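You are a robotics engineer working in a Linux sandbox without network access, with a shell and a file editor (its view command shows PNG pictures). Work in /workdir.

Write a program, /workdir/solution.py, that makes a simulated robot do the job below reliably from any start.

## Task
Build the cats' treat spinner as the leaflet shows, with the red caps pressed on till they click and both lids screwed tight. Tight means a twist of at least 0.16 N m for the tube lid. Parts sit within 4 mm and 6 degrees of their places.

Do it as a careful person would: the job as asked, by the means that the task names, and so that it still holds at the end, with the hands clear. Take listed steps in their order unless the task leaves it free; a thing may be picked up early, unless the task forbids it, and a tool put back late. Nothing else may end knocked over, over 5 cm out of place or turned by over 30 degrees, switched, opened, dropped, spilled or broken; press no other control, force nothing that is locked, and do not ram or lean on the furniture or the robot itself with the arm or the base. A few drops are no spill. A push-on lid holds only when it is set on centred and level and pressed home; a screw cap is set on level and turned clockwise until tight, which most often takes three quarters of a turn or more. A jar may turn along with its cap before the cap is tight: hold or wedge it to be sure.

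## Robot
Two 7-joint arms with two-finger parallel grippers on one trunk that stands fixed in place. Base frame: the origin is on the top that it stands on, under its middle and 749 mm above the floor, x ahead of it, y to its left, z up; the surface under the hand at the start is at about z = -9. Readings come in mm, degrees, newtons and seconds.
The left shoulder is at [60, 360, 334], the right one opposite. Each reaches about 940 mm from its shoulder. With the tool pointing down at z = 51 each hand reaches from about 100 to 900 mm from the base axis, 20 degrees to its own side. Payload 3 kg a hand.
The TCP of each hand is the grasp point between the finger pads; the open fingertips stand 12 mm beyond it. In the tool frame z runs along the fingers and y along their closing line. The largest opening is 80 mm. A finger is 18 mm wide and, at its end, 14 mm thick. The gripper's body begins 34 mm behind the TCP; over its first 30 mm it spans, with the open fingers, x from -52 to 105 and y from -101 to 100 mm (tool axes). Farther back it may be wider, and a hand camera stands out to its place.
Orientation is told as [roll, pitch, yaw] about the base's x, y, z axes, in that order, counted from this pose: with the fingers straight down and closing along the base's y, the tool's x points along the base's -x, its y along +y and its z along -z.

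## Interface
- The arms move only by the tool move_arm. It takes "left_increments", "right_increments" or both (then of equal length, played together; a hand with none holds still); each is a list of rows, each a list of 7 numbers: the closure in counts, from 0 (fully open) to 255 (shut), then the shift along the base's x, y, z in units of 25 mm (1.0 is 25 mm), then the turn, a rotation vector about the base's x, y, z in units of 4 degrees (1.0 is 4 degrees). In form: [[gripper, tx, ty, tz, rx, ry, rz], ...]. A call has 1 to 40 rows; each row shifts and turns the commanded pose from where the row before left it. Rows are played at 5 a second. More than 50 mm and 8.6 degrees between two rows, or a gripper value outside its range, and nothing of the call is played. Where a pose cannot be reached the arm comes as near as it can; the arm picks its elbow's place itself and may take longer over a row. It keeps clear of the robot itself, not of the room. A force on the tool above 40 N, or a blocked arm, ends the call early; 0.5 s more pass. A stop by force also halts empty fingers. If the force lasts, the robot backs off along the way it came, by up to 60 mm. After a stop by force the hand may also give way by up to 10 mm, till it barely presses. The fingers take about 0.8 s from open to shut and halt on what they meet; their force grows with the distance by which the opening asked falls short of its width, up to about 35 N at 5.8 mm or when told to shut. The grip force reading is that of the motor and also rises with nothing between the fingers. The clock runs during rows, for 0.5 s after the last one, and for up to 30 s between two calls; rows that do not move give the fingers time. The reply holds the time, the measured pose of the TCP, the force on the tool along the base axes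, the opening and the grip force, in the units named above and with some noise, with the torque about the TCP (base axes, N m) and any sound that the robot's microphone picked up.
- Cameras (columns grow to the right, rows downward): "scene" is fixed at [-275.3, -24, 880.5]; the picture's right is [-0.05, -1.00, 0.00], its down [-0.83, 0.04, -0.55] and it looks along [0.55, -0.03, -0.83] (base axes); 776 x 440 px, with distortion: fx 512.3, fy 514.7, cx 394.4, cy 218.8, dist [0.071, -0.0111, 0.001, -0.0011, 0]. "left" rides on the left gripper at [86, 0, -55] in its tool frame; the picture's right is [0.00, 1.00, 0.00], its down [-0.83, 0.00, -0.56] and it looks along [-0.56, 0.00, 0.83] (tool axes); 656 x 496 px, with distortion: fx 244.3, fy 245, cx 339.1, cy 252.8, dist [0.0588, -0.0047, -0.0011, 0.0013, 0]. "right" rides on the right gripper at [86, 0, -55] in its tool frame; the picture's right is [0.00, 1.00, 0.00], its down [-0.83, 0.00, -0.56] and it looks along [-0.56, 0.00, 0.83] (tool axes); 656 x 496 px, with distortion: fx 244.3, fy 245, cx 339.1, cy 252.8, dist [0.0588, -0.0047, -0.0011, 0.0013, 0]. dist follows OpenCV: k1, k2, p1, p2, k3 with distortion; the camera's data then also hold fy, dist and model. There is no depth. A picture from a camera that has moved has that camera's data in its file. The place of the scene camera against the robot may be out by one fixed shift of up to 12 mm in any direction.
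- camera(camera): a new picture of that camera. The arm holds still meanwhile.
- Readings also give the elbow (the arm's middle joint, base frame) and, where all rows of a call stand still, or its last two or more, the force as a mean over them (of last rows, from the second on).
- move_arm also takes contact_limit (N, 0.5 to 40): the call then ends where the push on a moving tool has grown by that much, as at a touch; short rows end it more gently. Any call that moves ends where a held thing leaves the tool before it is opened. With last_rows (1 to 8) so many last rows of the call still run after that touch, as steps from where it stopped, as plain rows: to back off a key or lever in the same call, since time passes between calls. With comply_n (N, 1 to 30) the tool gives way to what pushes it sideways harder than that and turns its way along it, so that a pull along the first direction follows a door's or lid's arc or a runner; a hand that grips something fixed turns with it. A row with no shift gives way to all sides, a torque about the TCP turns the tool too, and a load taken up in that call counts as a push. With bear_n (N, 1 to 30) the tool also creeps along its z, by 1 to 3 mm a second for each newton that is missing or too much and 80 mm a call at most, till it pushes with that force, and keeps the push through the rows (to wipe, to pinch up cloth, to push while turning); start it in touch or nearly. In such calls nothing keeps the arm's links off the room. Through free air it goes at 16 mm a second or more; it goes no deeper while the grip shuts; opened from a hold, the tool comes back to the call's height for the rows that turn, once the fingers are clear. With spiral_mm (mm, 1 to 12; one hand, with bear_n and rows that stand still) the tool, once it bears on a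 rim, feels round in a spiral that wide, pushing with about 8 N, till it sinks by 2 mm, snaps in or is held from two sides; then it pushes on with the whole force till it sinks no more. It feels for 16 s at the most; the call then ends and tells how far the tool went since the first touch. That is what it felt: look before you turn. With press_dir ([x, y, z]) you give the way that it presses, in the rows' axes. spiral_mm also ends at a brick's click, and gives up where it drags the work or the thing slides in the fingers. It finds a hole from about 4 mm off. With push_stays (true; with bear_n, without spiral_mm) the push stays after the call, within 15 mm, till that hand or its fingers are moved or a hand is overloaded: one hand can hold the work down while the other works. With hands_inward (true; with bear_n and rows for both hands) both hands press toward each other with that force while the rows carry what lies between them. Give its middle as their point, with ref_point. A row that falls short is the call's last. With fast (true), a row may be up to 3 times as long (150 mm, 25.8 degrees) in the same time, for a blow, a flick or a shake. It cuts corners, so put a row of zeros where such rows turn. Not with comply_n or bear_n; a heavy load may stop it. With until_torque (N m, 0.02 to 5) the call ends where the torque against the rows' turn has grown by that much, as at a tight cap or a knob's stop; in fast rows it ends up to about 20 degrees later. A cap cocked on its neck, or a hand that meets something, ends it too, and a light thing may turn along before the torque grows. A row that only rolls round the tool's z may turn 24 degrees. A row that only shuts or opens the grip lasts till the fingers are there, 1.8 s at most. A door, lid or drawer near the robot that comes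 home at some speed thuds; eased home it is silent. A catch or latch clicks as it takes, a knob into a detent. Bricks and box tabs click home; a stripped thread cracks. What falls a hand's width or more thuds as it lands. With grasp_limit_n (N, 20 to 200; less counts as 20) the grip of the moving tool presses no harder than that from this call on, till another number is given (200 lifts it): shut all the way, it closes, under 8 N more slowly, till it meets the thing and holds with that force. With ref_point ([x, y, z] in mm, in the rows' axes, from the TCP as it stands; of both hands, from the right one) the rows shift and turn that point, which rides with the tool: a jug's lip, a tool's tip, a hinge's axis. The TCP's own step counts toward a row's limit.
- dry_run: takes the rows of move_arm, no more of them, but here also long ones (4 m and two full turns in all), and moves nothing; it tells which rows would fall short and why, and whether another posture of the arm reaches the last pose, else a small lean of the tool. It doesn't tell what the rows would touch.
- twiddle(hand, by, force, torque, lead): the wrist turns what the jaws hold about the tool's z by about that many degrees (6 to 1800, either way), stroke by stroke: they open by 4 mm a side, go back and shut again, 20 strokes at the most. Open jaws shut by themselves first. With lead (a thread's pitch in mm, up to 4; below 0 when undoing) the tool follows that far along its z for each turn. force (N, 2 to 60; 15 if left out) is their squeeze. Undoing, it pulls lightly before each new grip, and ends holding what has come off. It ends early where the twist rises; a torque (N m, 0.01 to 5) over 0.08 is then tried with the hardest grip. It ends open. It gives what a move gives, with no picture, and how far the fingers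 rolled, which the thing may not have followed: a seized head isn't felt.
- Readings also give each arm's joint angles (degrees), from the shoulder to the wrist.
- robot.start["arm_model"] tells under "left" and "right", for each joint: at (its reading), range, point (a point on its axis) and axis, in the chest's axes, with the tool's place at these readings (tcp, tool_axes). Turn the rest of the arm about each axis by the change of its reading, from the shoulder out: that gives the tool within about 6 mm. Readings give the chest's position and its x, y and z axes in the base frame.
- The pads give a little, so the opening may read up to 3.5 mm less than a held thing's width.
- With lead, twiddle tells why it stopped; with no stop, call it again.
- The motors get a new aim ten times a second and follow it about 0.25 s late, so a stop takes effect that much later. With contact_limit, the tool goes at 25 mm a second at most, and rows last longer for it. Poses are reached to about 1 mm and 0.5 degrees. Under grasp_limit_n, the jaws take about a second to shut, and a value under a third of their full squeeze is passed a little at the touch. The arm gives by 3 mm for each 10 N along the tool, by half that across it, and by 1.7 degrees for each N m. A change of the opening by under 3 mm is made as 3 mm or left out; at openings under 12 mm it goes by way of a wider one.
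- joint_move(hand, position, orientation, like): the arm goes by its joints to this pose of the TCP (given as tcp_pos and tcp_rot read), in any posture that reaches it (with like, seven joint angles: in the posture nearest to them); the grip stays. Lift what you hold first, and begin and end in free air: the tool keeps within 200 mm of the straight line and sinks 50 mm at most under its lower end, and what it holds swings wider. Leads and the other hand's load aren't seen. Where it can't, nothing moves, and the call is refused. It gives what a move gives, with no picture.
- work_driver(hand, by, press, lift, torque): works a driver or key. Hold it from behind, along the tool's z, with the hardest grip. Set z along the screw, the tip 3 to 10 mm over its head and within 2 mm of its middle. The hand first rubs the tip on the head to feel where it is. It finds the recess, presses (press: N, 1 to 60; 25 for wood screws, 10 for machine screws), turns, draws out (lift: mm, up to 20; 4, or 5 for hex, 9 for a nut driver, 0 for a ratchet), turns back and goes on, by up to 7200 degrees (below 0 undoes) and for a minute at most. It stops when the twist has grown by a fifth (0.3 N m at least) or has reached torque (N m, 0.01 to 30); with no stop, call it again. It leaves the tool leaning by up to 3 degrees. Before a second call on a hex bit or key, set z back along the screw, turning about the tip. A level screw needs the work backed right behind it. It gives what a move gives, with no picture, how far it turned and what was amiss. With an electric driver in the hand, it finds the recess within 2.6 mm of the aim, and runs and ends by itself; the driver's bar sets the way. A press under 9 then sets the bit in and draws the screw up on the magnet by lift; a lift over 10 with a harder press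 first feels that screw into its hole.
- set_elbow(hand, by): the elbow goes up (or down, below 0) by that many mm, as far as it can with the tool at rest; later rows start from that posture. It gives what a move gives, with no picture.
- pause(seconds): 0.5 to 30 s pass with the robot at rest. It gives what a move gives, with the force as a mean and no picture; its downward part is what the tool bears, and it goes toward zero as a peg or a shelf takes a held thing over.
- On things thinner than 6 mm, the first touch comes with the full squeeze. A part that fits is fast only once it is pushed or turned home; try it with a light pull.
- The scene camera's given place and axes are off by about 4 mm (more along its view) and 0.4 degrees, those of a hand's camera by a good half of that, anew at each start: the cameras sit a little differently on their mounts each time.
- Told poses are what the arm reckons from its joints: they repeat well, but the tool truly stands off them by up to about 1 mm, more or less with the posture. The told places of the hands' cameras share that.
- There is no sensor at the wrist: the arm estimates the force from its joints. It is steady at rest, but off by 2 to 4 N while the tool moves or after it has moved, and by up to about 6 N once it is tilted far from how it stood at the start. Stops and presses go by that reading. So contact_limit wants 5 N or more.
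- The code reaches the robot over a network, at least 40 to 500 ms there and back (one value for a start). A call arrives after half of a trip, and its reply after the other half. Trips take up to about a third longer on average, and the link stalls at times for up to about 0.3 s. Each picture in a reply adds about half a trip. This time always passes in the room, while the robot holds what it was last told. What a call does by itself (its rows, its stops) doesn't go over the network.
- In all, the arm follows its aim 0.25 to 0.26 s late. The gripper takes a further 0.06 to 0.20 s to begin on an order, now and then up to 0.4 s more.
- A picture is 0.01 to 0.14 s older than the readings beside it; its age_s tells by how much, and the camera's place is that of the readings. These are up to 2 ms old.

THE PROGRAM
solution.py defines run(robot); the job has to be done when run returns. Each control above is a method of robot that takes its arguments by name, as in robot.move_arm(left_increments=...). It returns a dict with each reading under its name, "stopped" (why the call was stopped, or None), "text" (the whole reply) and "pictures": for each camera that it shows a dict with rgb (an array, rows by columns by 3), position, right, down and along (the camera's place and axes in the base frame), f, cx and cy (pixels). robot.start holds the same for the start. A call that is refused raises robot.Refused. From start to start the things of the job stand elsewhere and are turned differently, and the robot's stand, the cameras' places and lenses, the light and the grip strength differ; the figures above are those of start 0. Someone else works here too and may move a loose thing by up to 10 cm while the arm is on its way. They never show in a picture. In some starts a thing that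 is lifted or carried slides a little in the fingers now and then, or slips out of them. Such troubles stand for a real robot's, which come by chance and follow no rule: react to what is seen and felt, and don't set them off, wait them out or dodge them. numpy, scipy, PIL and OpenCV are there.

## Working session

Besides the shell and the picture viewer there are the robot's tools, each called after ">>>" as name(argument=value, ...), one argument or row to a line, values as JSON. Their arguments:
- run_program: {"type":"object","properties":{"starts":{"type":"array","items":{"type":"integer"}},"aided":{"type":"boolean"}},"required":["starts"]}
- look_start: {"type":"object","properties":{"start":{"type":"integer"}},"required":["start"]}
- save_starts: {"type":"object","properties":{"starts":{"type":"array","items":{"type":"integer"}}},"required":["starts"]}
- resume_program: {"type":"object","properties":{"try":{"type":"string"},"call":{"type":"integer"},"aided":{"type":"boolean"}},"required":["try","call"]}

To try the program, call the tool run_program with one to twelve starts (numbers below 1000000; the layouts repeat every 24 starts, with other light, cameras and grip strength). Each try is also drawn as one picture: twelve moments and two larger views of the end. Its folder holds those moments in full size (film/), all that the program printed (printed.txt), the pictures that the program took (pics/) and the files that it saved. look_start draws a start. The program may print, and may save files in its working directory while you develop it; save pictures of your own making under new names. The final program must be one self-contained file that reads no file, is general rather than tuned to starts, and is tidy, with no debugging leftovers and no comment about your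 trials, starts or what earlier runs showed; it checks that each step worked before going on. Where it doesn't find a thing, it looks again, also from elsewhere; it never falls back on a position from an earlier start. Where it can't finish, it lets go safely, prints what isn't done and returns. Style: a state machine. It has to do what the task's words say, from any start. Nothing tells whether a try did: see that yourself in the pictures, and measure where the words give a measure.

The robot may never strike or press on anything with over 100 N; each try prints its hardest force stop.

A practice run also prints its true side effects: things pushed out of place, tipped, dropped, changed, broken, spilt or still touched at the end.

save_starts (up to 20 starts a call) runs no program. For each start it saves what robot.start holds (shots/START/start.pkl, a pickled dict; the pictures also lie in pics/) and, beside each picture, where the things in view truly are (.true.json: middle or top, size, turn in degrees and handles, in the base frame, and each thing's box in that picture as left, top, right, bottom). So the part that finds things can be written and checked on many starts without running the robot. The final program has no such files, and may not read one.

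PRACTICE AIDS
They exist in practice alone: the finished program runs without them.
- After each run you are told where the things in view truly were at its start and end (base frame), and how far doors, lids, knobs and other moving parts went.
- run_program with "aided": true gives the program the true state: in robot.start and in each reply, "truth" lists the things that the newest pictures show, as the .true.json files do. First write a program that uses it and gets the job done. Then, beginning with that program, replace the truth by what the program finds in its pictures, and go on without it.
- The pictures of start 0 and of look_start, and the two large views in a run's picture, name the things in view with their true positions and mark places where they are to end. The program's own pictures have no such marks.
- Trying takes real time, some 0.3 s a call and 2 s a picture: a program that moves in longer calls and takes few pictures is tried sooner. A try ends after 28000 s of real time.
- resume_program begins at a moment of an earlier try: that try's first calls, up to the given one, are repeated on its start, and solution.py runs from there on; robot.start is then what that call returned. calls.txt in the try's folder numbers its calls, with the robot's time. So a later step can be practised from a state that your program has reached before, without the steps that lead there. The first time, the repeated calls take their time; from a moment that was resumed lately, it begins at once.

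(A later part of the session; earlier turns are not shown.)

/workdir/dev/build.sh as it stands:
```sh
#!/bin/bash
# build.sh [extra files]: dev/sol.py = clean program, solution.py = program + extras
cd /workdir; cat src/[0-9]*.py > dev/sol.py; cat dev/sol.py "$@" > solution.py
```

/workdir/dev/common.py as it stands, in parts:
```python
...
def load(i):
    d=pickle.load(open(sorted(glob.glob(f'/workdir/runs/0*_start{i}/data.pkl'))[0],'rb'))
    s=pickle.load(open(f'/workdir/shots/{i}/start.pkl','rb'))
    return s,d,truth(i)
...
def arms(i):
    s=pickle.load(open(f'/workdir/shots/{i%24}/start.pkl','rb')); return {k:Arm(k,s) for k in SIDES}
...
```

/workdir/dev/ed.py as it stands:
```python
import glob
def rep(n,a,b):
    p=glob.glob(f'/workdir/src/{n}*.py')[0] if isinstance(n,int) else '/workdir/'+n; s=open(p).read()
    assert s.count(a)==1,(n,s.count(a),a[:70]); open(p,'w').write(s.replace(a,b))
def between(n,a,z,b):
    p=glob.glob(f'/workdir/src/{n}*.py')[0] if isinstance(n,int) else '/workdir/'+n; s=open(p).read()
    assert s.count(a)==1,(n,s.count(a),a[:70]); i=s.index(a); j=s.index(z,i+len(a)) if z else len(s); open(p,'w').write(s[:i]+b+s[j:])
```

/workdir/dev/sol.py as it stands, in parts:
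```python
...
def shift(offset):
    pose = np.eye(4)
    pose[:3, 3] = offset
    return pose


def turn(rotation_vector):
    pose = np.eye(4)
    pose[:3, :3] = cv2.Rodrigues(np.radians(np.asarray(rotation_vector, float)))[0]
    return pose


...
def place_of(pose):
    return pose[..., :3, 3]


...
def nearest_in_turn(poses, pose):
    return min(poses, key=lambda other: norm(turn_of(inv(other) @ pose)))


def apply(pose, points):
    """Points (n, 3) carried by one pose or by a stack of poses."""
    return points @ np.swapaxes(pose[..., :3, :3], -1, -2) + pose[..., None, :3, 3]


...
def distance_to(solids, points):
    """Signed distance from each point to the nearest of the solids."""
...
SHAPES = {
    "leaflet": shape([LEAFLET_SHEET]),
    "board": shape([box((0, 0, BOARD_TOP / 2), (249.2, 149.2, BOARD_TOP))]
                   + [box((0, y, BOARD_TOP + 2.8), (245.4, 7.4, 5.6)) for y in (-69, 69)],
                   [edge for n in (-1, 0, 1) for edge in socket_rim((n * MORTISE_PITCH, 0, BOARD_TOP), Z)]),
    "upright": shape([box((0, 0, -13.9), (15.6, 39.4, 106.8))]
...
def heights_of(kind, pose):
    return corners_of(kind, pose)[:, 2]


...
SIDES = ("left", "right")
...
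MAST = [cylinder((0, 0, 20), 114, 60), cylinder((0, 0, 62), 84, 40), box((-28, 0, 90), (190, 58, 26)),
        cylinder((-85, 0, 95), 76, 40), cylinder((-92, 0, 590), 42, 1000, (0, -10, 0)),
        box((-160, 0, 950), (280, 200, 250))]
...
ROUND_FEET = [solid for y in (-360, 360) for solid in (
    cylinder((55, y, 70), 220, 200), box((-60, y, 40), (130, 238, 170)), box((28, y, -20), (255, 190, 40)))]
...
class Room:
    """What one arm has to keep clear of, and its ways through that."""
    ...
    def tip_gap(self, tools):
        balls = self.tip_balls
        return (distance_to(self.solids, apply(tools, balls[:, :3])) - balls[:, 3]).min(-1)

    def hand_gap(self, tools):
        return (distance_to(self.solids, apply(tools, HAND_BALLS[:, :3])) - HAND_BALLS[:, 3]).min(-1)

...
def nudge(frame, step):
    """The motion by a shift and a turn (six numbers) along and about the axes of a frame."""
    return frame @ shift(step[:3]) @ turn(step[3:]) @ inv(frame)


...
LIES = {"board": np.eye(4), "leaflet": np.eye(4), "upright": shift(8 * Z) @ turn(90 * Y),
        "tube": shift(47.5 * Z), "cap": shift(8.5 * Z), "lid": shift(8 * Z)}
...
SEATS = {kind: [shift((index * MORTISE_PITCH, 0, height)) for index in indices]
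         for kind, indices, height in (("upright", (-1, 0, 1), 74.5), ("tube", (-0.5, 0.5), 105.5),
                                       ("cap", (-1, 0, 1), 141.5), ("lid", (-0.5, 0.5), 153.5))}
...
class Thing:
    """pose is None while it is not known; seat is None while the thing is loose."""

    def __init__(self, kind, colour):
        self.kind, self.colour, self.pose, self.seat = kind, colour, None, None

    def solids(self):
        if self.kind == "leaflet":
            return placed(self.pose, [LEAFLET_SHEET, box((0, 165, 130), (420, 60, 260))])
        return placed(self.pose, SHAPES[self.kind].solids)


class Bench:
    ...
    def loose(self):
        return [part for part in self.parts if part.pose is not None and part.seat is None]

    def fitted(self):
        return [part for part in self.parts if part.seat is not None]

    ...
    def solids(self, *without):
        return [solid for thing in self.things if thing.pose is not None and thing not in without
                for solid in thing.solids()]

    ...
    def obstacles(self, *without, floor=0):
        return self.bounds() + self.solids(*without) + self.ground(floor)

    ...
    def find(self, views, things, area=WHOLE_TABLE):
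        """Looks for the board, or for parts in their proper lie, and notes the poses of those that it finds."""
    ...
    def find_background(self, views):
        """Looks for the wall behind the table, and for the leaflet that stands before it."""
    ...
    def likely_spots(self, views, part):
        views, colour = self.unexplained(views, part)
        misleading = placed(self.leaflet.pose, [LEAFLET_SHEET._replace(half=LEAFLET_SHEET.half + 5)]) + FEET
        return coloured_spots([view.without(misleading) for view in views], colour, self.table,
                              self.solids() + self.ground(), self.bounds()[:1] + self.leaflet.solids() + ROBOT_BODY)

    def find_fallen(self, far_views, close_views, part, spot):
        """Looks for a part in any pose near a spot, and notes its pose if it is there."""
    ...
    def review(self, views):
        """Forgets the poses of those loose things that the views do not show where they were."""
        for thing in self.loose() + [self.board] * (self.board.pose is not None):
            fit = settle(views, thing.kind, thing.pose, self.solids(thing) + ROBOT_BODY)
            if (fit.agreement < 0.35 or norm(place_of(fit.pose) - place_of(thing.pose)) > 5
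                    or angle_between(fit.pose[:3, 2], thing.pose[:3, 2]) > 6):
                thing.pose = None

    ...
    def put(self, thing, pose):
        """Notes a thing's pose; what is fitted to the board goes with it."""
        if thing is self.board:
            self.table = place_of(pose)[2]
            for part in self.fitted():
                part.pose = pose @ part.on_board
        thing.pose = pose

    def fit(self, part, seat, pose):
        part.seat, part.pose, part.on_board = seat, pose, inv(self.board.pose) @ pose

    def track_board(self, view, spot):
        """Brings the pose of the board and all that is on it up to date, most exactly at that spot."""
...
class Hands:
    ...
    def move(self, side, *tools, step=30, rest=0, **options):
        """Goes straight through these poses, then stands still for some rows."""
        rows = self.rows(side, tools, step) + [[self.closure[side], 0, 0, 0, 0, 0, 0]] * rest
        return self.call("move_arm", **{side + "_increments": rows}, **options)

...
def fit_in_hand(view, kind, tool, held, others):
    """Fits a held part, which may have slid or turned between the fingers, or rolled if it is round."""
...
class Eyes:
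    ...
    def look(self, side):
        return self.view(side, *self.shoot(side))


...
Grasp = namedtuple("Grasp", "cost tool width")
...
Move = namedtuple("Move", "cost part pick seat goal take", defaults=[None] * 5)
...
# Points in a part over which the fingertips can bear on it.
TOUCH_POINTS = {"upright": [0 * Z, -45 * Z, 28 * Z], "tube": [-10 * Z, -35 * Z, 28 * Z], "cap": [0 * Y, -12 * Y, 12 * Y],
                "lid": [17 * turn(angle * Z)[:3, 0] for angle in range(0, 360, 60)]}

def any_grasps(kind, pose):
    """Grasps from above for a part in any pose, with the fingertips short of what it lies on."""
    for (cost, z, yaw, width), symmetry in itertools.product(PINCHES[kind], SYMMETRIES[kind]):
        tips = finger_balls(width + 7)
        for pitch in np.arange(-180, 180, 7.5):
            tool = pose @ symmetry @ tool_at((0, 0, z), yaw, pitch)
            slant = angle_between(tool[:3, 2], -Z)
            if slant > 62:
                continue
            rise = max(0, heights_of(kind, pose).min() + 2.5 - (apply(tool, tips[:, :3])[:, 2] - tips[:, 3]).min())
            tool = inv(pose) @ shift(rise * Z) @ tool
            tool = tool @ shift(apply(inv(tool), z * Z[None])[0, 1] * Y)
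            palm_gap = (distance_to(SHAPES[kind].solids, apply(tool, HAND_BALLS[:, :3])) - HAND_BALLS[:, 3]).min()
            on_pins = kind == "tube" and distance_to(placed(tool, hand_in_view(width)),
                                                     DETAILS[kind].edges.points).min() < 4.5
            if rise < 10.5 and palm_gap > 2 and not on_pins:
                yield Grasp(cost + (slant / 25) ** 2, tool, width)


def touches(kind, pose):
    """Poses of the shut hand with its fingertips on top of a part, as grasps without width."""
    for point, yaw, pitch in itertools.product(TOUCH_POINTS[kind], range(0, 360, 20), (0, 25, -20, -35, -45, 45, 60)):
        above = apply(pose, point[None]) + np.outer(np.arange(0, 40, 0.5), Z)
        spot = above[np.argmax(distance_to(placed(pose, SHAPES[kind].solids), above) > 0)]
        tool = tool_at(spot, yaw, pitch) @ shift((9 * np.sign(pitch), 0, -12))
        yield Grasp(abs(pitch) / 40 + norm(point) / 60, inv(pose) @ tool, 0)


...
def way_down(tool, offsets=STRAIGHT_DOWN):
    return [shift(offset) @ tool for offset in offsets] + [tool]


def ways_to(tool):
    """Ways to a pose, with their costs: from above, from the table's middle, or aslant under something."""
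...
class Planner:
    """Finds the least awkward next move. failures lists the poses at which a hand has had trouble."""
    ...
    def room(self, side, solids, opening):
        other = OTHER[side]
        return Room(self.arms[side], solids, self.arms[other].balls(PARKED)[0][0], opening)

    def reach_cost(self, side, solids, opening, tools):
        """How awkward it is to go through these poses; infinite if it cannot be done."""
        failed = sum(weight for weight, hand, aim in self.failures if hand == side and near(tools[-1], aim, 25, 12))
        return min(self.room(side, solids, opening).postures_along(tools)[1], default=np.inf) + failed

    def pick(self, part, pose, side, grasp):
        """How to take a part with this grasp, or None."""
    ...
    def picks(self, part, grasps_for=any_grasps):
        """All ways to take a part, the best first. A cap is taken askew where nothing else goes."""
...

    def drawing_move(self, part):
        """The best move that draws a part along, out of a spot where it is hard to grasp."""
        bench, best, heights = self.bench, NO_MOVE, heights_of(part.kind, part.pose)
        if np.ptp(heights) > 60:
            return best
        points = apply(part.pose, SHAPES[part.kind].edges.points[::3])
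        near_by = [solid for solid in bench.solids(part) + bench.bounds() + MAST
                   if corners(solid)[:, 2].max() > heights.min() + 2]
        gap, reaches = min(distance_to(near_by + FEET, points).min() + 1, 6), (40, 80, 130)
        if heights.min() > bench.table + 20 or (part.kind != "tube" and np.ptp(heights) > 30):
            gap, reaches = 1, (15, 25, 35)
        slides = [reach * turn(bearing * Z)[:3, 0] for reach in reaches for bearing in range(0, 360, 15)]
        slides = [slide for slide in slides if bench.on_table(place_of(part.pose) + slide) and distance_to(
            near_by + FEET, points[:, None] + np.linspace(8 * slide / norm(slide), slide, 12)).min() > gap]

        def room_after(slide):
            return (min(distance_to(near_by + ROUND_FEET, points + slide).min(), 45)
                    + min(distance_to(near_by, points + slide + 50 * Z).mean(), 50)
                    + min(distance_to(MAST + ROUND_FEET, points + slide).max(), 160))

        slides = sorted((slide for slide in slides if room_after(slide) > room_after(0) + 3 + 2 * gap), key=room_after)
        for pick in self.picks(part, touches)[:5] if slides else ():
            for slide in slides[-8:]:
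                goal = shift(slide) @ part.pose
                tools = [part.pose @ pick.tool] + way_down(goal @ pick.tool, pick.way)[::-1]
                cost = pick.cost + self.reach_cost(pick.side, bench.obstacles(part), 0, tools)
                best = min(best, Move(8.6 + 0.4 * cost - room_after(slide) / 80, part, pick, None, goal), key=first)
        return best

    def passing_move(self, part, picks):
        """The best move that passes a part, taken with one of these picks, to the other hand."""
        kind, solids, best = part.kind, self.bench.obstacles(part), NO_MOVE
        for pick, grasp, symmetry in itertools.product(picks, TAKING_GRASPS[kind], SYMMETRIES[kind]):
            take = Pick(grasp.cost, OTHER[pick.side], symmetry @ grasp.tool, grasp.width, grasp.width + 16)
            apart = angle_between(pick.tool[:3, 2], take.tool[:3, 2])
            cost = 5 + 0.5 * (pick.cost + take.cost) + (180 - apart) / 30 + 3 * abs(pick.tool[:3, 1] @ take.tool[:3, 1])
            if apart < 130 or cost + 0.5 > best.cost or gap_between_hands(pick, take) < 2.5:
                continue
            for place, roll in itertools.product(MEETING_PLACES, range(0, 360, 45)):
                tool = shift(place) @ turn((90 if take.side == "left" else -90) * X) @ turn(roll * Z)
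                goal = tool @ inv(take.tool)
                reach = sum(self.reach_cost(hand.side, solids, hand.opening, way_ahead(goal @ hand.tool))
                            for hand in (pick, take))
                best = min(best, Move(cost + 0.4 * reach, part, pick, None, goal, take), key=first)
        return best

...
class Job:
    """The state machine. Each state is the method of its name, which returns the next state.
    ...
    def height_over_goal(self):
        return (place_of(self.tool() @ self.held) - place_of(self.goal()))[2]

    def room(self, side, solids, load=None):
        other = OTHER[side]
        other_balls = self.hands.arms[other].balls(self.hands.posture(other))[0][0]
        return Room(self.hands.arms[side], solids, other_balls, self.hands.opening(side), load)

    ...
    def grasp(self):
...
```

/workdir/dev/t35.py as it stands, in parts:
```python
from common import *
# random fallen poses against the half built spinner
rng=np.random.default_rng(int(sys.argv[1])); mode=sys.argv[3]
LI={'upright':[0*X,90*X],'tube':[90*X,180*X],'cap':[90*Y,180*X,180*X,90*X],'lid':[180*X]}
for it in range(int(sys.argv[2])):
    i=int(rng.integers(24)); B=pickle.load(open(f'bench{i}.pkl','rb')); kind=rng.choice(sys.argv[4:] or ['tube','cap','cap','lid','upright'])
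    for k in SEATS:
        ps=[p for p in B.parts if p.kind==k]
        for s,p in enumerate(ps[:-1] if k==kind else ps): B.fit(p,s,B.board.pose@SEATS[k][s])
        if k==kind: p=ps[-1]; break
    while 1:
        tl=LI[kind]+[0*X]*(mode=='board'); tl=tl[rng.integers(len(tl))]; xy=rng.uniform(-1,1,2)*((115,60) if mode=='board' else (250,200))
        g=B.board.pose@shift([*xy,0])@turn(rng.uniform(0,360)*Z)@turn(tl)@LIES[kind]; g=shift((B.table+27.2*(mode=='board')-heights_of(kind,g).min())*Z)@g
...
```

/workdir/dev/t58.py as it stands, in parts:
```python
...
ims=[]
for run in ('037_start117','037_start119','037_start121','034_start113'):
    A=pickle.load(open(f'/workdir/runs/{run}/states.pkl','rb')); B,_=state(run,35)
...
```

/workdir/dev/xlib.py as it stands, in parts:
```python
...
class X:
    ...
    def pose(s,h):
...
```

```bash
cd /workdir/dev && sed -n 60,257p ../src/30_arm.py
```

```text
            + [box((0, y, -65), (40, 44, 60)) for y in range(-84, 85, 42)])


def spin(radians):
    """A stack of turns about z."""
    pose = np.tile(np.eye(4), np.shape(radians) + (1, 1))
    pose[..., 0, 0] = pose[..., 1, 1] = np.cos(radians)
    pose[..., 1, 0] = np.sin(radians)
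    pose[..., 0, 1] = -pose[..., 1, 0]
    return pose


class Arm:
    """Kinematics of one arm. A posture is seven joint angles as the readings give them."""

    ZERO = np.array([0, 0, 0, 0, 0, 180, 45])

    def __init__(self, side, start):
        model = start["arm_model"][side]
        self.side = side
        mirror = -1 if side == "left" else 1
        self.sense = np.array([mirror, 1, mirror, -1, mirror, -1, mirror])
        self.low, self.high = np.array(model["range"]).T
        self.low[1] = -MOST_LEAN_BACK
        self.base = shift(np.add(start["chest position"], model["point"][0]) - LINKS[0][1] * Z)

    def frames(self, postures):
        joints = spin(np.radians(np.atleast_2d(postures) * self.sense + self.ZERO))
        frame, frames = self.base, []
        for index, link in enumerate(LINK_POSES):
            frame = frame @ link @ joints[:, index]
            frames.append(frame)
        return np.stack(frames + [frame @ FLANGE_TO_TOOL], 1)

    def tool(self, posture):
        return self.frames(posture)[0, 7]

    def slack(self, postures):
        """How far each joint is from the nearer end of its range."""
        return np.minimum(postures - self.low, self.high - postures)

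    def postures_for(self, tool):
        """The postures that reach a pose, with the last joint as the free parameter."""
        q7 = np.radians(np.tile(np.arange(-160, 161), 2))
        wrist = tool @ inv(FLANGE_TO_TOOL) @ spin(-q7) @ inv(LINK_POSES[6])
        shoulder = apply(inv(wrist), place_of(self.base @ LINK_POSES[0])[None])[:, 0]
        upper, fore = complex(-82.5, -316), complex(-82.5, 384)
        cosine = (abs(upper) ** 2 + abs(fore) ** 2 - np.sum(shoulder ** 2, 1)) / (2 * abs(upper * fore))
        q4 = np.arccos(np.clip(cosine, -1, 1)) + np.angle(upper) - np.angle(fore)
        span = upper * np.exp(-1j * q4) - fore
        sine = shoulder[:, 2] / span.real
        q5 = np.arcsin(np.clip(sine, -1, 1))
        q5[len(q5) // 2:] = np.pi - q5[len(q5) // 2:]
        q6 = np.arctan2(span.imag, span.real * np.cos(q5)) - np.arctan2(shoulder[:, 1], shoulder[:, 0])
        rest = wrist @ inv(LINK_POSES[3] @ spin(q4) @ LINK_POSES[4] @ spin(q5) @ LINK_POSES[5] @ spin(q6))
        q1 = np.arctan2(rest[:, 1, 2], rest[:, 0, 2])
        q2 = np.arccos(np.clip(rest[:, 2, 2], -1, 1))
        q3 = np.arctan2(rest[:, 2, 1], -rest[:, 2, 0])
        real = (np.abs(cosine) < 1) & (np.abs(sine) < 1)
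        joints = np.degrees(np.stack([q1, q2, q3, q4, q5, q6, q7], 1)[real])
        joints = np.vstack([joints, joints * [1, -1, 1, 1, 1, 1, 1] + [180, 0, 180, 0, 0, 0, 0]])
        postures = ((joints - self.ZERO) * self.sense - self.low) % 360 + self.low
        postures = postures[self.slack(postures).min(1) > JOINT_SLACK]
        travel = np.cumsum(np.abs(np.diff(postures, axis=0, prepend=postures[:1])).max(1))
        return postures[np.unique(travel // 9, return_index=True)[1]]

    def jacobian(self, frames):
        """Tool motion per radian of each joint, with 300 mm counted as one radian."""
        axes = frames[:, :7, :3, 2] * self.sense[:, None]
        levers = place_of(frames[:, 7:]) - place_of(frames[:, :7])
        return np.swapaxes(np.concatenate([np.cross(axes, levers) / 300, axes], 2), 1, 2)

    def follow(self, postures, tool):
        """Where the postures go if the tool moves to a near pose, and which of them get there."""
        for _ in range(4):
            frames = self.frames(postures)
            error = np.hstack([(place_of(tool) - place_of(frames[:, 7])) / 300,
                               np.radians(turn_of(tool @ inv(frames[:, 7])))])
            jacobian = self.jacobian(frames)
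            transposed = np.swapaxes(jacobian, 1, 2)
            step = transposed @ np.linalg.solve(jacobian @ transposed + 1e-3 * np.eye(6), error[..., None])
            postures = postures + np.degrees(step[..., 0])
        return postures, norm(error, axis=1) < 0.003

    def dexterity(self, postures):
        return np.linalg.svd(self.jacobian(self.frames(postures)), compute_uv=False)[:, -1]

    def balls(self, postures):
        """The middles of the balls of the links, and the tool's poses."""
        frames = self.frames(postures)
        links = frames[:, BALL_LINK]
        return np.einsum("nbij,bj->nbi", links[..., :3, :3], ARM_BALLS[:, 1:4]) + place_of(links), frames[:, 7]


class Room:
    """What one arm has to keep clear of, and its ways through that."""

    def __init__(self, arm, solids, other_balls, opening, load=None):
        self.arm, self.other_balls, self.way_gap = arm, other_balls, 25
        self.solids = solids + MAST + ROUND_FEET
        self.tip_balls = finger_balls(opening)
        if load is not None:
            self.tip_balls = np.vstack([self.tip_balls, load])

    def tip_gap(self, tools):
        balls = self.tip_balls
        return (distance_to(self.solids, apply(tools, balls[:, :3])) - balls[:, 3]).min(-1)

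    def hand_gap(self, tools):
        return (distance_to(self.solids, apply(tools, HAND_BALLS[:, :3])) - HAND_BALLS[:, 3]).min(-1)

    def arm_gap(self, postures):
        """The least gap between the links and the room, the other arm or the arm's own trunk."""
        def between(a, a_radii, b, b_radii):
            square = np.sum(a * a, -1)[..., None] + np.sum(b * b, -1)[..., None, :]
            square = square - 2 * a @ np.swapaxes(b, -1, -2)
            return (np.sqrt(np.abs(square)) - a_radii[:, None] - b_radii).min((-1, -2))

        links, tools = self.arm.balls(postures)
        radii, moving, trunk, wrist = ARM_BALLS[:, 4], BALL_LINK > 1, BALL_LINK <= 1, BALL_LINK >= 4
        on_tool = np.vstack([HAND_BALLS, self.tip_balls])
        whole = np.concatenate([links, apply(tools, on_tool[:, :3])], 1)
        whole_radii = np.concatenate([radii, on_tool[:, 3]])
        end = np.concatenate([wrist, np.ones(len(on_tool), bool)])
        return np.min([(distance_to(self.solids, links[:, moving]) - radii[moving]).min(1),
                       between(whole, whole_radii, self.other_balls, radii) - ARMS_APART,
                       between(whole[:, end], whole_radii[end], links[:, trunk], radii[trunk]) - TRUNK_APART], 0)

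    def gap(self, postures):
        tools = self.arm.frames(postures)[:, 7]
        return np.min([self.tip_gap(tools), self.hand_gap(tools), self.arm_gap(postures)], 0)

    def postures_along(self, tools):
        """Postures for the first of these poses that can go straight on through the rest.

        Gives them with their costs, the cheapest first.
        """
        nothing = np.zeros((0, 7)), np.zeros(0)
        tools = np.array([step for a, b in zip(tools, tools[1:]) for step in steps_between(a, b)]
                         + [tools[-1]])
        tip, hand = self.tip_gap(tools).min(), self.hand_gap(tools).min()
        if tip < 0.5 or hand < 1.5:
            return nothing
        postures = self.arm.postures_for(tools[-1])
        cost = np.zeros(len(postures))
        for tool in tools[::-1]:
            if not len(postures):
                return nothing
            postures, reached = self.arm.follow(postures, tool)
            slack, gap = self.arm.slack(postures), self.arm_gap(postures)
            dexterity = self.arm.dexterity(postures)
            cost = np.maximum(cost, 4 * np.exp(-slack / 9).sum(1) + 5 * np.exp(-np.maximum(gap, 0) / 18)
                              + 5 * np.exp(-dexterity / 0.09) + 0.6 * (postures[:, 2] / 100) ** 2)
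            keep = reached & (slack.min(1) > JOINT_SLACK) & (gap > 8) & (dexterity > 0.05)
            postures, cost = postures[keep], cost[keep]
        order = np.argsort(cost)
        return postures[order], cost[order] + 2 * np.exp(-hand / 10)

    def way(self, start, goal, random):
        """Postures that lead from start to goal with clear straight legs between them, or None."""
        ends = np.array([start, goal])
        end_gaps = self.gap(ends)

        def clear(a, b):
            postures = np.linspace(a, b, int(np.abs(b - a).max() / 1.5) + 2)
            from_ends = np.abs(postures[:, None] - ends).max(2)
            wanted = np.minimum(self.way_gap, (end_gaps - 3 + 0.4 * from_ends).min(1))
            return bool(np.all(self.gap(postures) > wanted))

        nodes, tested = ends, {}
        for spread in (0, 8, 15, 25, 25, 40, 40, 60, 90):
            if spread:
                more = start + random.uniform(-0.2, 1.2, (90, 1)).clip(0, 1) * (goal - start)
                more = np.clip(more + random.normal(0, spread, more.shape),
                               self.arm.low + 8, self.arm.high - 8)
                nodes = np.vstack([nodes, more[self.gap(more) > self.way_gap + 15][:35]])
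            tips = place_of(self.arm.frames(nodes)[:, 7])
            length = norm(nodes[:, None] - nodes, axis=2) + norm(tips[:, None] - tips, axis=2) / 4 + 20
            for _ in range(80):
                for (a, b), is_clear in tested.items():
                    if not is_clear:
                        length[a, b] = length[b, a] = np.inf
                total, before = dijkstra(length, indices=1, return_predecessors=True)
                if np.isinf(total[0]):
                    break
                chain = [0]
                while chain[-1] != 1:
                    leg = (chain[-1], before[chain[-1]])
                    if leg not in tested:
                        tested[leg] = clear(*nodes[list(leg)])
                    if not tested[leg]:
                        break
                    chain.append(leg[1])
                else:
                    return nodes[chain]
        return None
```

```bash
cd /workdir/dev && cp -r ../src /workdir/dev/src_bak7 && cat > e.py <<'E'
from ed import *
rep(70,'''            if slant > 62:
''','''            if slant > 86:
''')
rep(70,"yield Grasp(cost + (slant / 25) ** 2, tool, width)","yield Grasp(cost + min(slant / 25, 2.5) * slant / 25, tool, width)")
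rep(70,'''    for point, yaw, pitch in itertools.product(TOUCH_POINTS[kind], range(0, 360, 20), (0, 25, -20, -35, -45, 45, 60)):
''','''    pitches = (0, 25, -20, -35, -45, 45, 60, -60, 75, -75)
    for point, yaw, pitch in itertools.product(TOUCH_POINTS[kind], range(0, 360, 20), pitches):
''')
E
python e.py; ./build.sh; export OMP_NUM_THREADS=1; (timeout 570 python t35.py 71 25 board cap lid > o1.txt 2>&1 &  timeout 570 python t35.py 72 25 board cap lid tube upright > o2.txt 2>&1; wait); cat o1.txt o2.txt | wc -l;  cat o1.txt o2.txt | grep -v "seat [0-9]" | cut -c1-220
```

```text
50
22 cap [180   0   0] [-106.   37.] [ 146. -229.] NONE (3s)
14 cap [180   0   0] [-36. -36.] [ 358. -199.] NONE (3s)
4 cap [180   0   0] [-36. -26.] [ 424. -176.] NONE (3s)
19 lid [180   0   0] [39. 20.] [ 374. -155.] lid right 7.5 slant 120 drag [ 367. -142.   26.] tilt 179 (5s) | NONE (2s)
21 lid [180   0   0] [-34. -25.] [ 223. -167.] NONE (2s)
2 lid [0 0 0] [41. 16.] [311. -95.] NONE (4s)
13 cap [ 0 90  0] [-42.  30.] [ 443. -243.] NONE (2s)
0 lid [180   0   0] [-111.  -29.] [ 178. -259.] lid right 9.3 slant 104 drag [ 178. -274.   26.] tilt 179 (6s) | NONE (2s)
20 cap [180   0   0] [ 54. -17.] [ 265. -143.] cap right 7.8 slant 119 drag [ 278. -135.   28.] tilt 179 (5s) | NONE (3s)
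6 lid [0 0 0] [-38. -22.] [ 358. -160.] lid right 7.7 slant 44 drag [ 372. -157.   27.] tilt 0 (5s) | NONE (2s)
15 lid [0 0 0] [39. 20.] [ 231. -198.] lid right 10.3 slant 74 drag [ 235. -213.   31.] tilt 0 (4s) | NONE (2s)
18 lid [180   0   0] [-42.  -6.] [ 294. -244.] NONE (4s)
1 cap [ 0 90  0] [-25. -40.] [ 507. -154.] NONE (1s)
4 lid [180   0   0] [51. 37.] [ 319. -150.] NONE (3s)
10 lid [0 0 0] [-43.  -6.] [  94. -130.] NONE (4s)
9 cap [90  0  0] [-117.  -32.] [  76. -225.] NONE (8s)
22 upright [0 0 0] [-79.  -0.] [ 187. -250.] NONE (1s)
8 lid [180   0   0] [-40.  -7.] [ 369. -134.] NONE (4s)
0 lid [0 0 0] [41. 10.] [ 267. -129.] NONE (4s)
7 tube [180   0   0] [-114.    9.] [ 161. -249.] NONE (4s)
```

```bash
cd /workdir/dev && cat > t63.py <<'E'
from common import *
from collections import Counter
def setup(i,kind,tl,xy,yaw=0):
    B=pickle.load(open(f'bench{i}.pkl','rb'))
    for k in SEATS:
        ps=[p for p in B.parts if p.kind==k]
        for s,p in enumerate(ps[:-1] if k==kind else ps): B.fit(p,s,B.board.pose@SEATS[k][s])
        if k==kind: p=ps[-1]; break
    g=B.board.pose@shift([*xy,0])@turn(yaw*Z)@turn(tl)@LIES[kind]; p.pose=shift((B.table+27.2-heights_of(kind,g).min())*Z)@g
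    return B,p
if __name__=='__main__':
  for a in ((4,'lid',180*X,(51,37)),(6,'lid',0*X,(-38,-37)),(15,'lid',0*X,(39,37)),(19,'lid',180*X,(39,37)),(14,'cap',180*X,(-36,-36),0),(14,'cap',180*X,(-36,-36),45),(14,'cap',180*X,(-36,-36),90)):
    B,p=setup(*a); P=Planner(B,arms(a[0])); c=Counter(); things,solids=B.solids(p),B.obstacles(p)
    pts=apply(p.pose,SHAPES[p.kind].edges.points[::3])
    for g,side in itertools.product(any_grasps(p.kind,p.pose),SIDES):
        tool=p.pose@g.tool
        if P.room(side,things,g.width+4).tip_gap(tool)<.5: c['tip']+=1; continue
        if P.room(side,solids,g.width).hand_gap(tool)<1.5: c['hand']+=1; continue
        ways=[w for _,w in ways_to(tool) if distance_to(things,pts[:,None,None]+np.linspace(w[1:],w[:-1],6)).min()>-1]
        r=P.reach_cost(side,solids,g.width+4,[tool])
        if r==np.inf: c['reach']+=1; continue
        if not ways: c['swept']+=1; continue
        c['ok' if P.pick(p,p.pose,side,g) else 'way']+=1
    print(a,np.rint(place_of(p.pose)),np.rint(place_of(B.board.pose)),dict(c))
E
python t63.py
```

```text
(4, 'lid', array([180.,   0.,   0.]), (51, 37)) [ 319. -150.   28.] [ 380. -165.   -7.] {'tip': 504, 'hand': 42, 'reach': 5, 'way': 1}
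(6, 'lid', array([0., 0., 0.]), (-38, -37)) [ 370. -152.   27.] [ 318. -141.   -8.] {'tip': 504, 'hand': 42, 'ok': 6}
(15, 'lid', array([0., 0., 0.]), (39, 37)) [ 231. -215.   31.] [ 271. -179.   -4.] {'tip': 504, 'hand': 48}
(19, 'lid', array([180.,   0.,   0.]), (39, 37)) [ 367. -139.   26.] [ 348. -190.   -9.] {'tip': 504, 'hand': 40, 'reach': 2, 'ok': 6}
(14, 'cap', array([180.,   0.,   0.]), (-36, -36), 0) [ 359. -198.   27.] [ 310. -184.   -8.] {'tip': 136, 'hand': 42, 'ok': 2, 'reach': 4}
(14, 'cap', array([180.,   0.,   0.]), (-36, -36), 45) [ 359. -198.   27.] [ 310. -184.   -8.] {'tip': 180, 'hand': 4}
(14, 'cap', array([180.,   0.,   0.]), (-36, -36), 90) [ 359. -198.   27.] [ 310. -184.   -8.] {'hand': 42, 'reach': 4, 'tip': 136, 'ok': 2}
```

```bash
cd /workdir/dev && cat > e.py <<'E'
from ed import *
rep(70,"if slant > 86:","if slant > 76:")
rep(70,"gap, reaches = 1, (15, 25, 35)","gap, reaches = 1, (9, 13, 17, 22, 28, 35)")
rep(70,"60, -60, 75, -75)","60, -60, 70)")
E
python e.py; ./build.sh; export OMP_NUM_THREADS=1; (timeout 570 python t35.py 71 25 board cap lid > o1.txt 2>&1 &  timeout 570 python t35.py 73 22 table > o2.txt 2>&1; wait); wc -l o1.txt o2.txt;  cat o1.txt o2.txt | grep -v "seat [0-9]" | cut -c1-220; grep -o "([0-9]*s)" o2.txt | tr -d '()s' | sort -n | tail -5
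```

```text
  25 o1.txt
  22 o2.txt
  47 total
22 cap [180   0   0] [-106.   37.] [ 146. -229.] NONE (2s)
14 cap [180   0   0] [-36. -36.] [ 358. -199.] NONE (2s)
4 cap [180   0   0] [-36. -26.] [ 424. -176.] NONE (3s)
5 lid [0 0 0] [ 40. -27.] [ 397. -238.] lid right 7.4 slant 60 drag [ 397. -247.   26.] tilt 0 (6s) | NONE (2s)
19 lid [180   0   0] [39. 20.] [ 374. -155.] lid right 7.5 slant 120 drag [ 366. -140.   26.] tilt 179 (6s) | NONE (2s)
21 lid [180   0   0] [-34. -25.] [ 223. -167.] NONE (4s)
2 lid [0 0 0] [41. 16.] [311. -95.] NONE (4s)
21 cap [180   0   0] [ -1. -36.] [ 256. -179.] cap left 8.1 slant 135 drag [ 269. -182.   29.] tilt 179 (7s) | NONE (5s)
13 cap [ 0 90  0] [-42.  30.] [ 443. -243.] cap left 7.3 slant 86 drag [ 439. -251.   33.] tilt 90 (3s) | NONE (1s)
0 lid [180   0   0] [-111.  -29.] [ 178. -259.] lid right 9.5 slant 109 drag [ 174. -267.   26.] tilt 179 (6s) | NONE (2s)
18 lid [0 0 0] [ 46. -30.] [ 236. -174.] lid left 7.3 slant 60 drag [ 249. -174.   31.] tilt 0 (6s) | NONE (2s)
20 cap [90  0  0] [-27. -46.] [ 351. -134.] NONE (5s)
6 lid [0 0 0] [-38. -22.] [ 358. -160.] lid left 7.6 slant 69 drag [ 370. -157.   27.] tilt 0 (5s) | NONE (2s)
15 lid [0 0 0] [39. 20.] [ 231. -198.] NONE (3s)
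16 lid [180   0   0] [-177. -109.] [677. -91.] NONE (5s)
20
20
21
22
23
```

```bash
cd /workdir/dev && cat > e.py <<'E'
from ed import *
between(70,'''        def room_after(slide):''','''    def passing_move''','''        grasps = list(any_grasps(part.kind, part.pose))

        def room_after(slide):
            return (min(distance_to(near_by + ROUND_FEET, points + slide).min(), 45)
                    + min(distance_to(near_by, points + slide + 50 * Z).mean(), 50)
                    + min(distance_to(MAST + ROUND_FEET, points + slide).max(), 160)
                    + 4 * min(self.best_gap(part, shift(slide) @ part.pose, grasps), 5))

        least = room_after(0 * X) + 3 + 2 * gap
        gains = sorted(((room, slide) for slide in slides if (room := room_after(slide)) > least), key=first)
        for pick in self.picks(part, touches)[:5] if gains else ():
            for room, slide in gains[-8:]:
                goal = shift(slide) @ part.pose
                tools = [part.pose @ pick.tool] + way_down(goal @ pick.tool, pick.way)[::-1]
                cost = pick.cost + self.reach_cost(pick.side, bench.obstacles(part), 0, tools)
                best = min(best, Move(8.85 + 0.4 * cost - room / 80, part, pick, None, goal), key=first)
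        return best

''')
rep(70,'''    def drawing_move(self, part):
''','''    def best_gap(self, part, pose, grasps):
        """How much room the hand has round a part in that pose, with the roomiest of these grasps."""
        best = -50
        for width in {grasp.width for grasp in grasps}:
            tools = pose @ np.array([grasp.tool for grasp in grasps if grasp.width == width])
            room = Room(None, self.bench.solids(part), None, width + 7)
            best = max(best, np.minimum(room.tip_gap(tools), room.hand_gap(tools)).max())
        return best

    def drawing_move(self, part):
''')
rep(70,"gap, reaches = 1, (9, 13, 17, 22, 28, 35)","gap, reaches = 1, (8, 11, 14, 18, 22, 28, 35)")
E
python e.py; ./build.sh; export OMP_NUM_THREADS=1; (timeout 570 python t35.py 71 25 board cap lid > o1.txt 2>&1 &  timeout 570 python t35.py 72 25 board cap lid tube upright > o2.txt 2>&1; wait); wc -l o1.txt o2.txt;  cat o1.txt o2.txt | grep -v "seat [0-9]" | cut -c1-220
```

```text
  25 o1.txt
  25 o2.txt
  50 total
22 cap [180   0   0] [-106.   37.] [ 146. -229.] cap left 10.3 slant 135 drag [ 138. -231.   36.] tilt 179 (5s) | NONE (3s)
4 cap [180   0   0] [-36. -26.] [ 424. -176.] cap left 8.3 slant 135 drag [ 426. -168.   29.] tilt 179 (6s) | NONE (3s)
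21 lid [180   0   0] [-34. -25.] [ 223. -167.] lid left 9.2 slant 135 drag [ 227. -180.   29.] tilt 179 (6s) | NONE (3s)
2 lid [0 0 0] [41. 16.] [311. -95.] NONE (5s)
21 cap [180   0   0] [ -1. -36.] [ 256. -179.] cap left 8.2 slant 135 drag [ 270. -182.   29.] tilt 179 (8s) | NONE (6s)
13 cap [ 0 90  0] [-42.  30.] [ 443. -243.] cap left 8.2 slant 86 drag [ 436. -239.   33.] tilt 90 (4s) | NONE (4s)
0 lid [180   0   0] [-111.  -29.] [ 178. -259.] lid right 9.9 slant 109 drag [ 175. -270.   26.] tilt 179 (7s) | NONE (3s)
20 cap [90  0  0] [-27. -46.] [ 351. -134.] NONE (5s)
15 lid [0 0 0] [39. 20.] [ 231. -198.] NONE (4s)
18 lid [180   0   0] [-42.  -6.] [ 294. -244.] NONE (4s)
1 cap [ 0 90  0] [-25. -40.] [ 507. -154.] cap right 8.8 slant 51 drag [ 511. -161.   35.] tilt 89 (4s) | NONE (2s)
4 lid [180   0   0] [51. 37.] [ 319. -150.] lid left 8.4 slant 135 drag [ 323. -157.   28.] tilt 179 (8s) | NONE (3s)
10 lid [0 0 0] [-43.  -6.] [  94. -130.] NONE (4s)
9 cap [90  0  0] [-117.  -32.] [  76. -225.] NONE (8s)
22 upright [0 0 0] [-79.  -0.] [ 187. -250.] NONE (1s)
8 lid [180   0   0] [-40.  -7.] [ 369. -134.] NONE (5s)
0 lid [0 0 0] [41. 10.] [ 267. -129.] NONE (4s)
7 tube [180   0   0] [-114.    9.] [ 161. -249.] NONE (4s)
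```

```bash
cd /workdir/dev && cat > e.py <<'E'
from ed import *
rep(55,'''        """Notes a thing's pose; what is fitted to the board goes with it."""
        if thing is self.board:
            self.table = place_of(pose)[2]
            for part in self.fitted():
                part.pose = pose @ part.on_board
''','''        """Notes a thing's pose. What is fitted to the board goes with it, and tells its like ends apart."""
        if thing is self.board:
            self.table = place_of(pose)[2]
            for part in self.fitted():
                pose = nearest_in_turn([pose, pose @ turn(180 * Z)], part.pose @ inv(part.on_board))
                part.pose = pose @ part.on_board
''')
rep(55,'''    """pose is None while it is not known; seat is None while the thing is loose."""

    def __init__(self, kind, colour):
        self.kind, self.colour, self.pose, self.seat = kind, colour, None, None
''','''    """pose is None while it is not known; seat and on_board are None while the thing is loose."""

    def __init__(self, kind, colour):
        self.kind, self.colour = kind, colour
        self.pose, self.seat, self.on_board = None, None, None
''')
E
python e.py; ./build.sh; python -m pyflakes sol.py 2>&1 | head; awk 'length>120{print FILENAME": "FNR": "length}' ../src/*.py; python - <<'E'
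import ast,re,collections
s=open('sol.py').read(); t=ast.parse(s)
names=collections.Counter(re.findall(r'\b\w+\b',s))
defs=set()
for n in ast.walk(t):
    if isinstance(n,(ast.FunctionDef,ast.ClassDef)): defs.add(n.name)
    if isinstance(n,ast.Name) and isinstance(n.ctx,ast.Store): defs.add(n.id)
    if isinstance(n,ast.Attribute) and isinstance(n.ctx,ast.Store): defs.add(n.attr)
print([d for d in defs if names[d]==1])
for f in ast.walk(t):
    if isinstance(f,ast.FunctionDef):
        st={n.id for n in ast.walk(f) if isinstance(n,ast.Name) and isinstance(n.ctx,ast.Store)}|{a.arg for a in f.args.args}; ld={n.id for n in ast.walk(f) if isinstance(n,ast.Name) and isinstance(n.ctx,ast.Load)}
        if st-ld-{'_','self'}: print(f.name,st-ld)
from common import *
B,v,tool,held,S=look('034_start113',400); p=B.parts[-1]; p.pose=None
for p in B.parts:
    q=p.pose; p.pose=None; B.find_fallen([],[],p,np.array([300,0,10.])); print(p.kind,p.pose is None,list(B.likely_spots([v],p))[:1]); p.pose=q
v.rgb[:]=0; v.masks={}; p.pose=None; print(list(B.likely_spots([v],p))); B.find([v],[p]); B.find([v],[B.board]); B.find_fallen([v],[v],p,np.array([300,0,10.])); print(p.pose, B.track_board(v,np.array([400,-100,0.]))); B.find_background([v]); print(B.wall); B.review([v]); print(fit_in_hand(v,'lid',tool,np.eye(4),[])[1:])
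E
```

```text
python3.13: No module named pyflakes
../src/70_planning.py: 53: 121
['lay_down', 'screw', 'align', 'press', 'locate', 'approach', 'search', 'draw', 'check', 'replan', 'finish', 'survey', 'choose', 'hand_over', 'insert', 'recover', 'carry']
upright True [array([ 389.81, -173.22,   51.94])]
upright True [array([ 366.  , -218.82,   36.08])]
upright True [array([ 422.18, -235.03,   42.14])]
tube True [array([ 402.2 , -225.46,  141.19])]
tube True [array([ 366.  , -218.82,   36.08])]
cap True [array([ 408.  , -272.  ,  157.44])]
cap True [array([ 416.66, -251.9 ,  149.99])]
cap True [array([ 408.  , -272.  ,  157.44])]
lid True [array([  94.69, -859.58,   20.03])]
lid True [array([  94.69, -859.58,   20.03])]
[]Traceback (most recent call last):
  File "<stdin>", line 18, in <module>
  File "/workdir/dev/sol.py", line 1118, in track_board
    outline = joined([(inv(self.board.pose) @ thing.pose, SHAPES[thing.kind]) for thing in built])
                       ~~~~~~~~~~~~~~~~~~~~~^~~~~~~~~~~~
ValueError: matmul: Input operand 1 does not have enough dimensions (has 0, gufunc core with signature (n?,k),(k,m?)->(n?,m?) requires 1)
```

```bash
cd /workdir/dev && python - <<'E'
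from ed import *
rep(70,'''TOUCH_POINTS = {"upright": [0 * Z, -45 * Z, 28 * Z], "tube": [-10 * Z, -35 * Z, 28 * Z], "cap": [0 * Y, -12 * Y, 12 * Y],
                "lid": [''','''TOUCH_POINTS = {"upright": [0 * Z, -45 * Z, 28 * Z], "tube": [-10 * Z, -35 * Z, 28 * Z],
                "cap": [0 * Y, -12 * Y, 12 * Y], "lid": [''')
E
./build.sh; python - <<'E'
from common import *
B,v,tool,held,S=look('034_start113',400); p=[p for p in B.parts if p.seat is None][0]; p.pose=None
v.rgb[:]=0; v.masks={}; print(list(B.likely_spots([v],p))); B.find([v],[p]); B.find([v],[B.board]); B.find_fallen([v],[v],p,np.array([300,0,10.])); print(p.pose, B.track_board(v,np.array([400,-100,0.]))); B.find_background([v]); print(B.wall); B.review([v]); print(fit_in_hand(v,'lid',tool,np.eye(4),[])[1:])
E
cat > x6.py <<'E'

# harness: false belief about the board (as if it had been moved), and a lid set on tilted
class Dbg(Dbg):
    def carry(s):
        n=len(s.bench.fitted()); d=s.__dict__.setdefault('did',set())
        if n in (0,5) and n not in d and s.move.seat is not None:
            d.add(n); B=s.bench; B.put(B.board,shift((50,-45,0) if n==0 else (-30,70,0))@B.board.pose)
        return Job.carry(s)
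    def insert(s):
        if s.move.part.kind=='lid' and 'tilt' not in s.did:
            s.did.add('tilt'); s.tilt=True
        return Job.insert(s)
    def tool_over_goal(s,height=0):
        t=Job.tool_over_goal(s,height); return t@turn(8*Y) if getattr(s,'tilt',0) else t
    def is_down(s): return Job.is_down(s) or (getattr(s,'tilt',0) and s.height_over_goal()<4)
    def go(s,*tools,**k):
        import inspect
        if getattr(s,'tilt',0) and inspect.stack()[1].function=='stroke':
            tools=[nudge(tools[0]@turn(27*Z),np.array([0,0,0,0,8,0.]))@tools[0]]; s.ns=getattr(s,'ns',0)+1; s.tilt=s.ns<4
        return Job.go(s,*tools,**k)
E
cd ..; dev/build.sh dev/dbg.py dev/x6.py
```

```text
[]
None False
None
(np.float64(0.0), 133)
```

>>> run_program(
  starts=[119],
  aided=true,
)

```text
start 119: the program ran to its end; ended at 1573 s after 704 calls; force stops 0; side effects: none; picture: runs/039_start119/film.png
truly, at the start (base frame, mm): spinner board middle [446.0, -186.0, 7.0], turned 116.0 degrees; slotted upright middle [309.0, 182.0, -1.0], turned 4.0 degrees; slotted upright middle [367.0, 123.0, -1.0], turned 6.0 degrees; slotted upright middle [413.0, 22.0, -1.0], turned 48.0 degrees; treat tube middle [480.0, -414.0, 38.0], turned -163.0 degrees; treat tube middle [476.0, -549.0, 38.0], turned -112.0 degrees; end cap middle [257.0, 283.0, -1.0], turned -42.0 degrees; end cap middle [498.0, 170.0, -1.0], turned 130.0 degrees; end cap middle [600.0, -119.0, -1.0], turned -4.0 degrees; tube lid middle [217.0, -170.0, -1.0], turned 49.0 degrees; tube lid middle [363.0, -465.0, -1.0], turned -71.0 degrees; leaflet middle [770.0, -409.0, 124.0], turned -78.0 degrees
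truly, at the end (base frame, mm): spinner board middle [446.0, -186.0, 7.0], turned 116.0 degrees; slotted upright middle [480.0, -256.0, 65.0], turned 116.0 degrees; slotted upright middle [446.0, -186.0, 65.0], turned 116.0 degrees; slotted upright middle [411.0, -116.0, 65.0], turned 116.0 degrees; treat tube middle [429.0, -152.0, 96.0], turned -64.0 degrees; treat tube middle [463.0, -221.0, 96.0], turned -64.0 degrees; end cap middle [480.0, -256.0, 133.0], turned -64.0 degrees; end cap middle [411.0, -116.0, 133.0], turned 116.0 degrees; end cap middle [446.0, -186.0, 133.0], turned 116.0 degrees; tube lid middle [429.0, -152.0, 140.0], turned -33.0 degrees; tube lid middle [463.0, -221.0, 140.0], turned -121.0 degrees
```

```bash
cd /workdir && dev/S 039 170 | head -30; dev/L 039_start119 | sed -n '/CHOOSE.*lid/,$p' | cut -c1-200 | head -40
```

```text
== 039_start119: 2 refusals FINAL fitted 10 setbacks 6 moves 21 worst 1.3/0/0
#45 95s ALIGN (8) SETBACK the board is not where it was
#49 104s CARRY (5) SETBACK the board is not where it was
 NOTE review forgot ['board']
#144 292s GRASP (5) SETBACK a move ended early: the held thing left the tool
 #203 NOTE fallen upright spot [297. 177. 12.] 6 views ([308.7, 182.7, -2.1]), 90, [392., -41., 8.])) err[-0.3 -0.3 -1.1] tilt90 ['0.88/1144']
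#290 626s GRASP (5) SETBACK a move ended early: the held thing left the tool
 #338 NOTE fallen cap spot [490. 191. 11.] 6 views ([491.4, 194.4, 1.7]), 90, [322., -210., 11.])) err[0.4 -0.6 -0.3] tilt90 ['0.83/672']
#353 755s CARRY (9) SETBACK the board is not where it was
#357 762s CARRY (5) SETBACK the board is not where it was
 NOTE review forgot ['board']
 #398 loose cap LOST
 #444 NOTE fallen cap spot [590. 105. 13.] 6 views ([597.4, 109. , -0.7]), 0, [199., -268., 8.])) err[0.4 0. 0.3] tilt0 ['0.88/514']
 #547 NOTE fallen cap spot [361. 60. 4.] 6 views ([365.7, 59.2, -0.7]), 0, [256., -37., 8.])) err[0.7 -0.8 0.3] tilt0 ['0.91/532']
#578 1184s CHOOSE (3) lid left seat 1 cost 0.3 slant 0 open 65 at [215.2 -171.5 -1.3]
 #584 loose lid ([1.1, 1.1, 0. ]), 0.0) err[-0.7 -0.4 -0.3] tilt0
 #587 loose lid ([-0.5, -0.1, 0. ]), 0.1) err[-1.2 -0.5 -0.3] tilt0
 #588 mv [215.7 -171.1 4.9] F [-0.5 0.3 1. ] o 65.9
 #594 held [-0.3 0.4 -0.4] [-0.1 0.2 0. ] ag ['0.82/155', '0.82/477'] err[0.9 -1.4 0.6] tilt0 board [0.2 1. 0.7] err[0. -0.2 0.9] tilt0
 #596 mv [427.9 -151.2 166. ] F [-1. 1.1 1. ] o 49.3 h 15.3
 #598 held [0.2 -0. -0.1] [-0.1 -0.3 0. ] ag ['0.91/153', '0.85/483'] err[0.7 -1.1 0.4] tilt0 board [-0.3 0.5 0. ] err[-0.3 0.3 0.9] tilt0
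 #600 mv [428.8 -151.6 159.5] F [-0.7 0. 0. ] o 49.3 h 9.0 ["touch
 #601 mv [428.4 -151.4 156.7] F [0.1 -0.4 -1.3] o 49.0 h 6.2 ["touch
 #602 mv [430.2 -152.6 149.8] F [-2.3 -0.2 7.3] o 49.0 h -0.7 ['went: [1.5, -0.9, -4.7]']
 #605 twiddle [429.6 -149.7 146.5] F [-0.2 -1.6 -0.9] o 64.4 ['fingers rolled: 54.0', 'strokes: 1']
 #607 twiddle [429.7 -150.6 149.9] F [-1. -1.6 1.4] o 64.1 ['fingers rolled: 54.0', 'strokes: 1']
 #609 twiddle [427.9 -150.5 149.9] F [-0.6 -0.6 0.3] o 74.5 ['fingers rolled: 54.0', 'strokes: 1']
 #611 twiddle [430.1 -149.6 149.5] F [-0.4 -1. 0.2] o 64.1 ['fingers rolled: 54.0', 'strokes: 1']
 #613 twiddle [428.3 -151.1 150. ] F [-0.4 -0.5 0.6] o 74.2 ['fingers rolled: 54.0', 'strokes: 1']
 #615 twiddle [428.1 -150.8 150.2] F [-0.4 1.3 -0.7] o 74.2 ['fingers rolled: 54.0', 'strokes: 1']
 #617 twiddle [428.6 -150.7 150. ] F [1.3 -0.3 0.1] o 74.5 ['fingers rolled: 54.0', 'strokes: 1']
 #619 twiddle [428. -150.2 149.7] F [-0.6 -0.1 -0.2] o 74.5 ['fingers rolled: 54.0', 'strokes: 1']
 #621 twiddle [428.6 -151.3 149.8] F [0.2 -0.9 0. ] o 74.5 ['fingers rolled: 54.0', 'strokes: 1']
 #623 twiddle [428.5 -150. 149.4] F [0.6 0.8 -1.2] o 74.2 ['fingers rolled: 54.0', 'strokes: 1']
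 #625 twiddle [428.5 -150.7 150.4] F [0.2 -1.3 0.4] o 74.2 ['fingers rolled: 25.0', 'strokes: 2', 'stopped: the twist at the wrist rose to the torque asked for']
 #627 twiddle [429.1 -151.2 151. ] F [-0.3 0.3 0.4] o 74.5 ['fingers rolled: 16.0', 'strokes: 2', 'stopped: the twist at the wrist rose to the torque asked for']
#627 1371s SCREW (132) 
#631 1376s CHECK (7) 0.91/160 [-1.2 1.2 -5.2] [0.4 0.2 61.1] err[-0.4 0.9 4.9] tilt1
#631 1376s CHOOSE (2) lid right seat 0 cost 2.5 slant 0 open 65 at [361.8 -466.2 -1.4]
 #640 loose lid ([1.5, 0.7, -0.1]), 1.2) err[0.4 -0.5 -0.5] tilt0
 #643 loose lid ([0.5, -0.1, -0.1]), -0.2) err[0.9 -0.6 -0.6] tilt0
 #644 mv [363.4 -465.7 4.9] F [-0.6 -1.1 -0.8] o 65.2
 #652 held [-0.3 -0.2 3.7] [-0.1 -1.1 0. ] ag ['0.90/157', '0.85/489'] err[-0.6 0.3 -0.3] tilt1 board [0. -0.6 -0.4] err[-0.2 -0.7 0.5] tilt0
 #654 mv [463.6 -223.3 169.8] F [0.5 -0.3 -0.6] o 49.0 h 15.0
 #656 held [0.5 0.1 -0.6] [-0.1 0.1 -0. ] ag ['0.90/155', '0.69/552'] err[-0.6 0.8 0.2] tilt0 board [0.3 -0.5 2. ] err[0.1 -1.2 2.5] tilt0
 #657 mv [464.1 -222.2 171.4] F [-0.4 -0.4 -1.5] o 49.0 h 15.3
 #659 held [-0.3 -0.2 0.3] [0. -0. 0.] ag ['0.93/155', '0.68/545'] err[-1. 0.3 -0.5] tilt1 board [-0.6 -0.1 -0.6] err[-0.4 -1.3 2. ] tilt0
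 #660 mv [462.9 -222.6 171.1] F [0.2 -0.7 -0.9] o 49.0 h 15.2
 #662 held [0.3 0.2 -0.2] [-0.1 0. -0. ] ag ['0.94/156', '0.69/544'] err[-0.4 0.5 -0.8] tilt0 board [0.1 0.4 -1.5] err[-0.3 -0.9 0.5] tilt0
 #664 mv [461.9 -221.7 156.8] F [-0.6 -1.5 0.4] o 49.0 h 2.6 ["touch
 #665 mv [464. -222.3 154.4] F [-1.1 -0.7 2.7] o 49.0 h 0.2
 #668 twiddle [463.2 -220.6 149.4] F [0.5 -1.4 -0.6] o 74.5 ['fingers rolled: 54.0', 'strokes: 1']
 #670 twiddle [463. -223.1 149.4] F [-0.8 -1.3 -0.3] o 74.5 ['fingers rolled: 54.0', 'strokes: 1']
 #672 twiddle [462.5 -221. 149.6] F [-0.1 -2.1 -0.3] o 74.5 ['fingers rolled: 54.0', 'strokes: 1']
```

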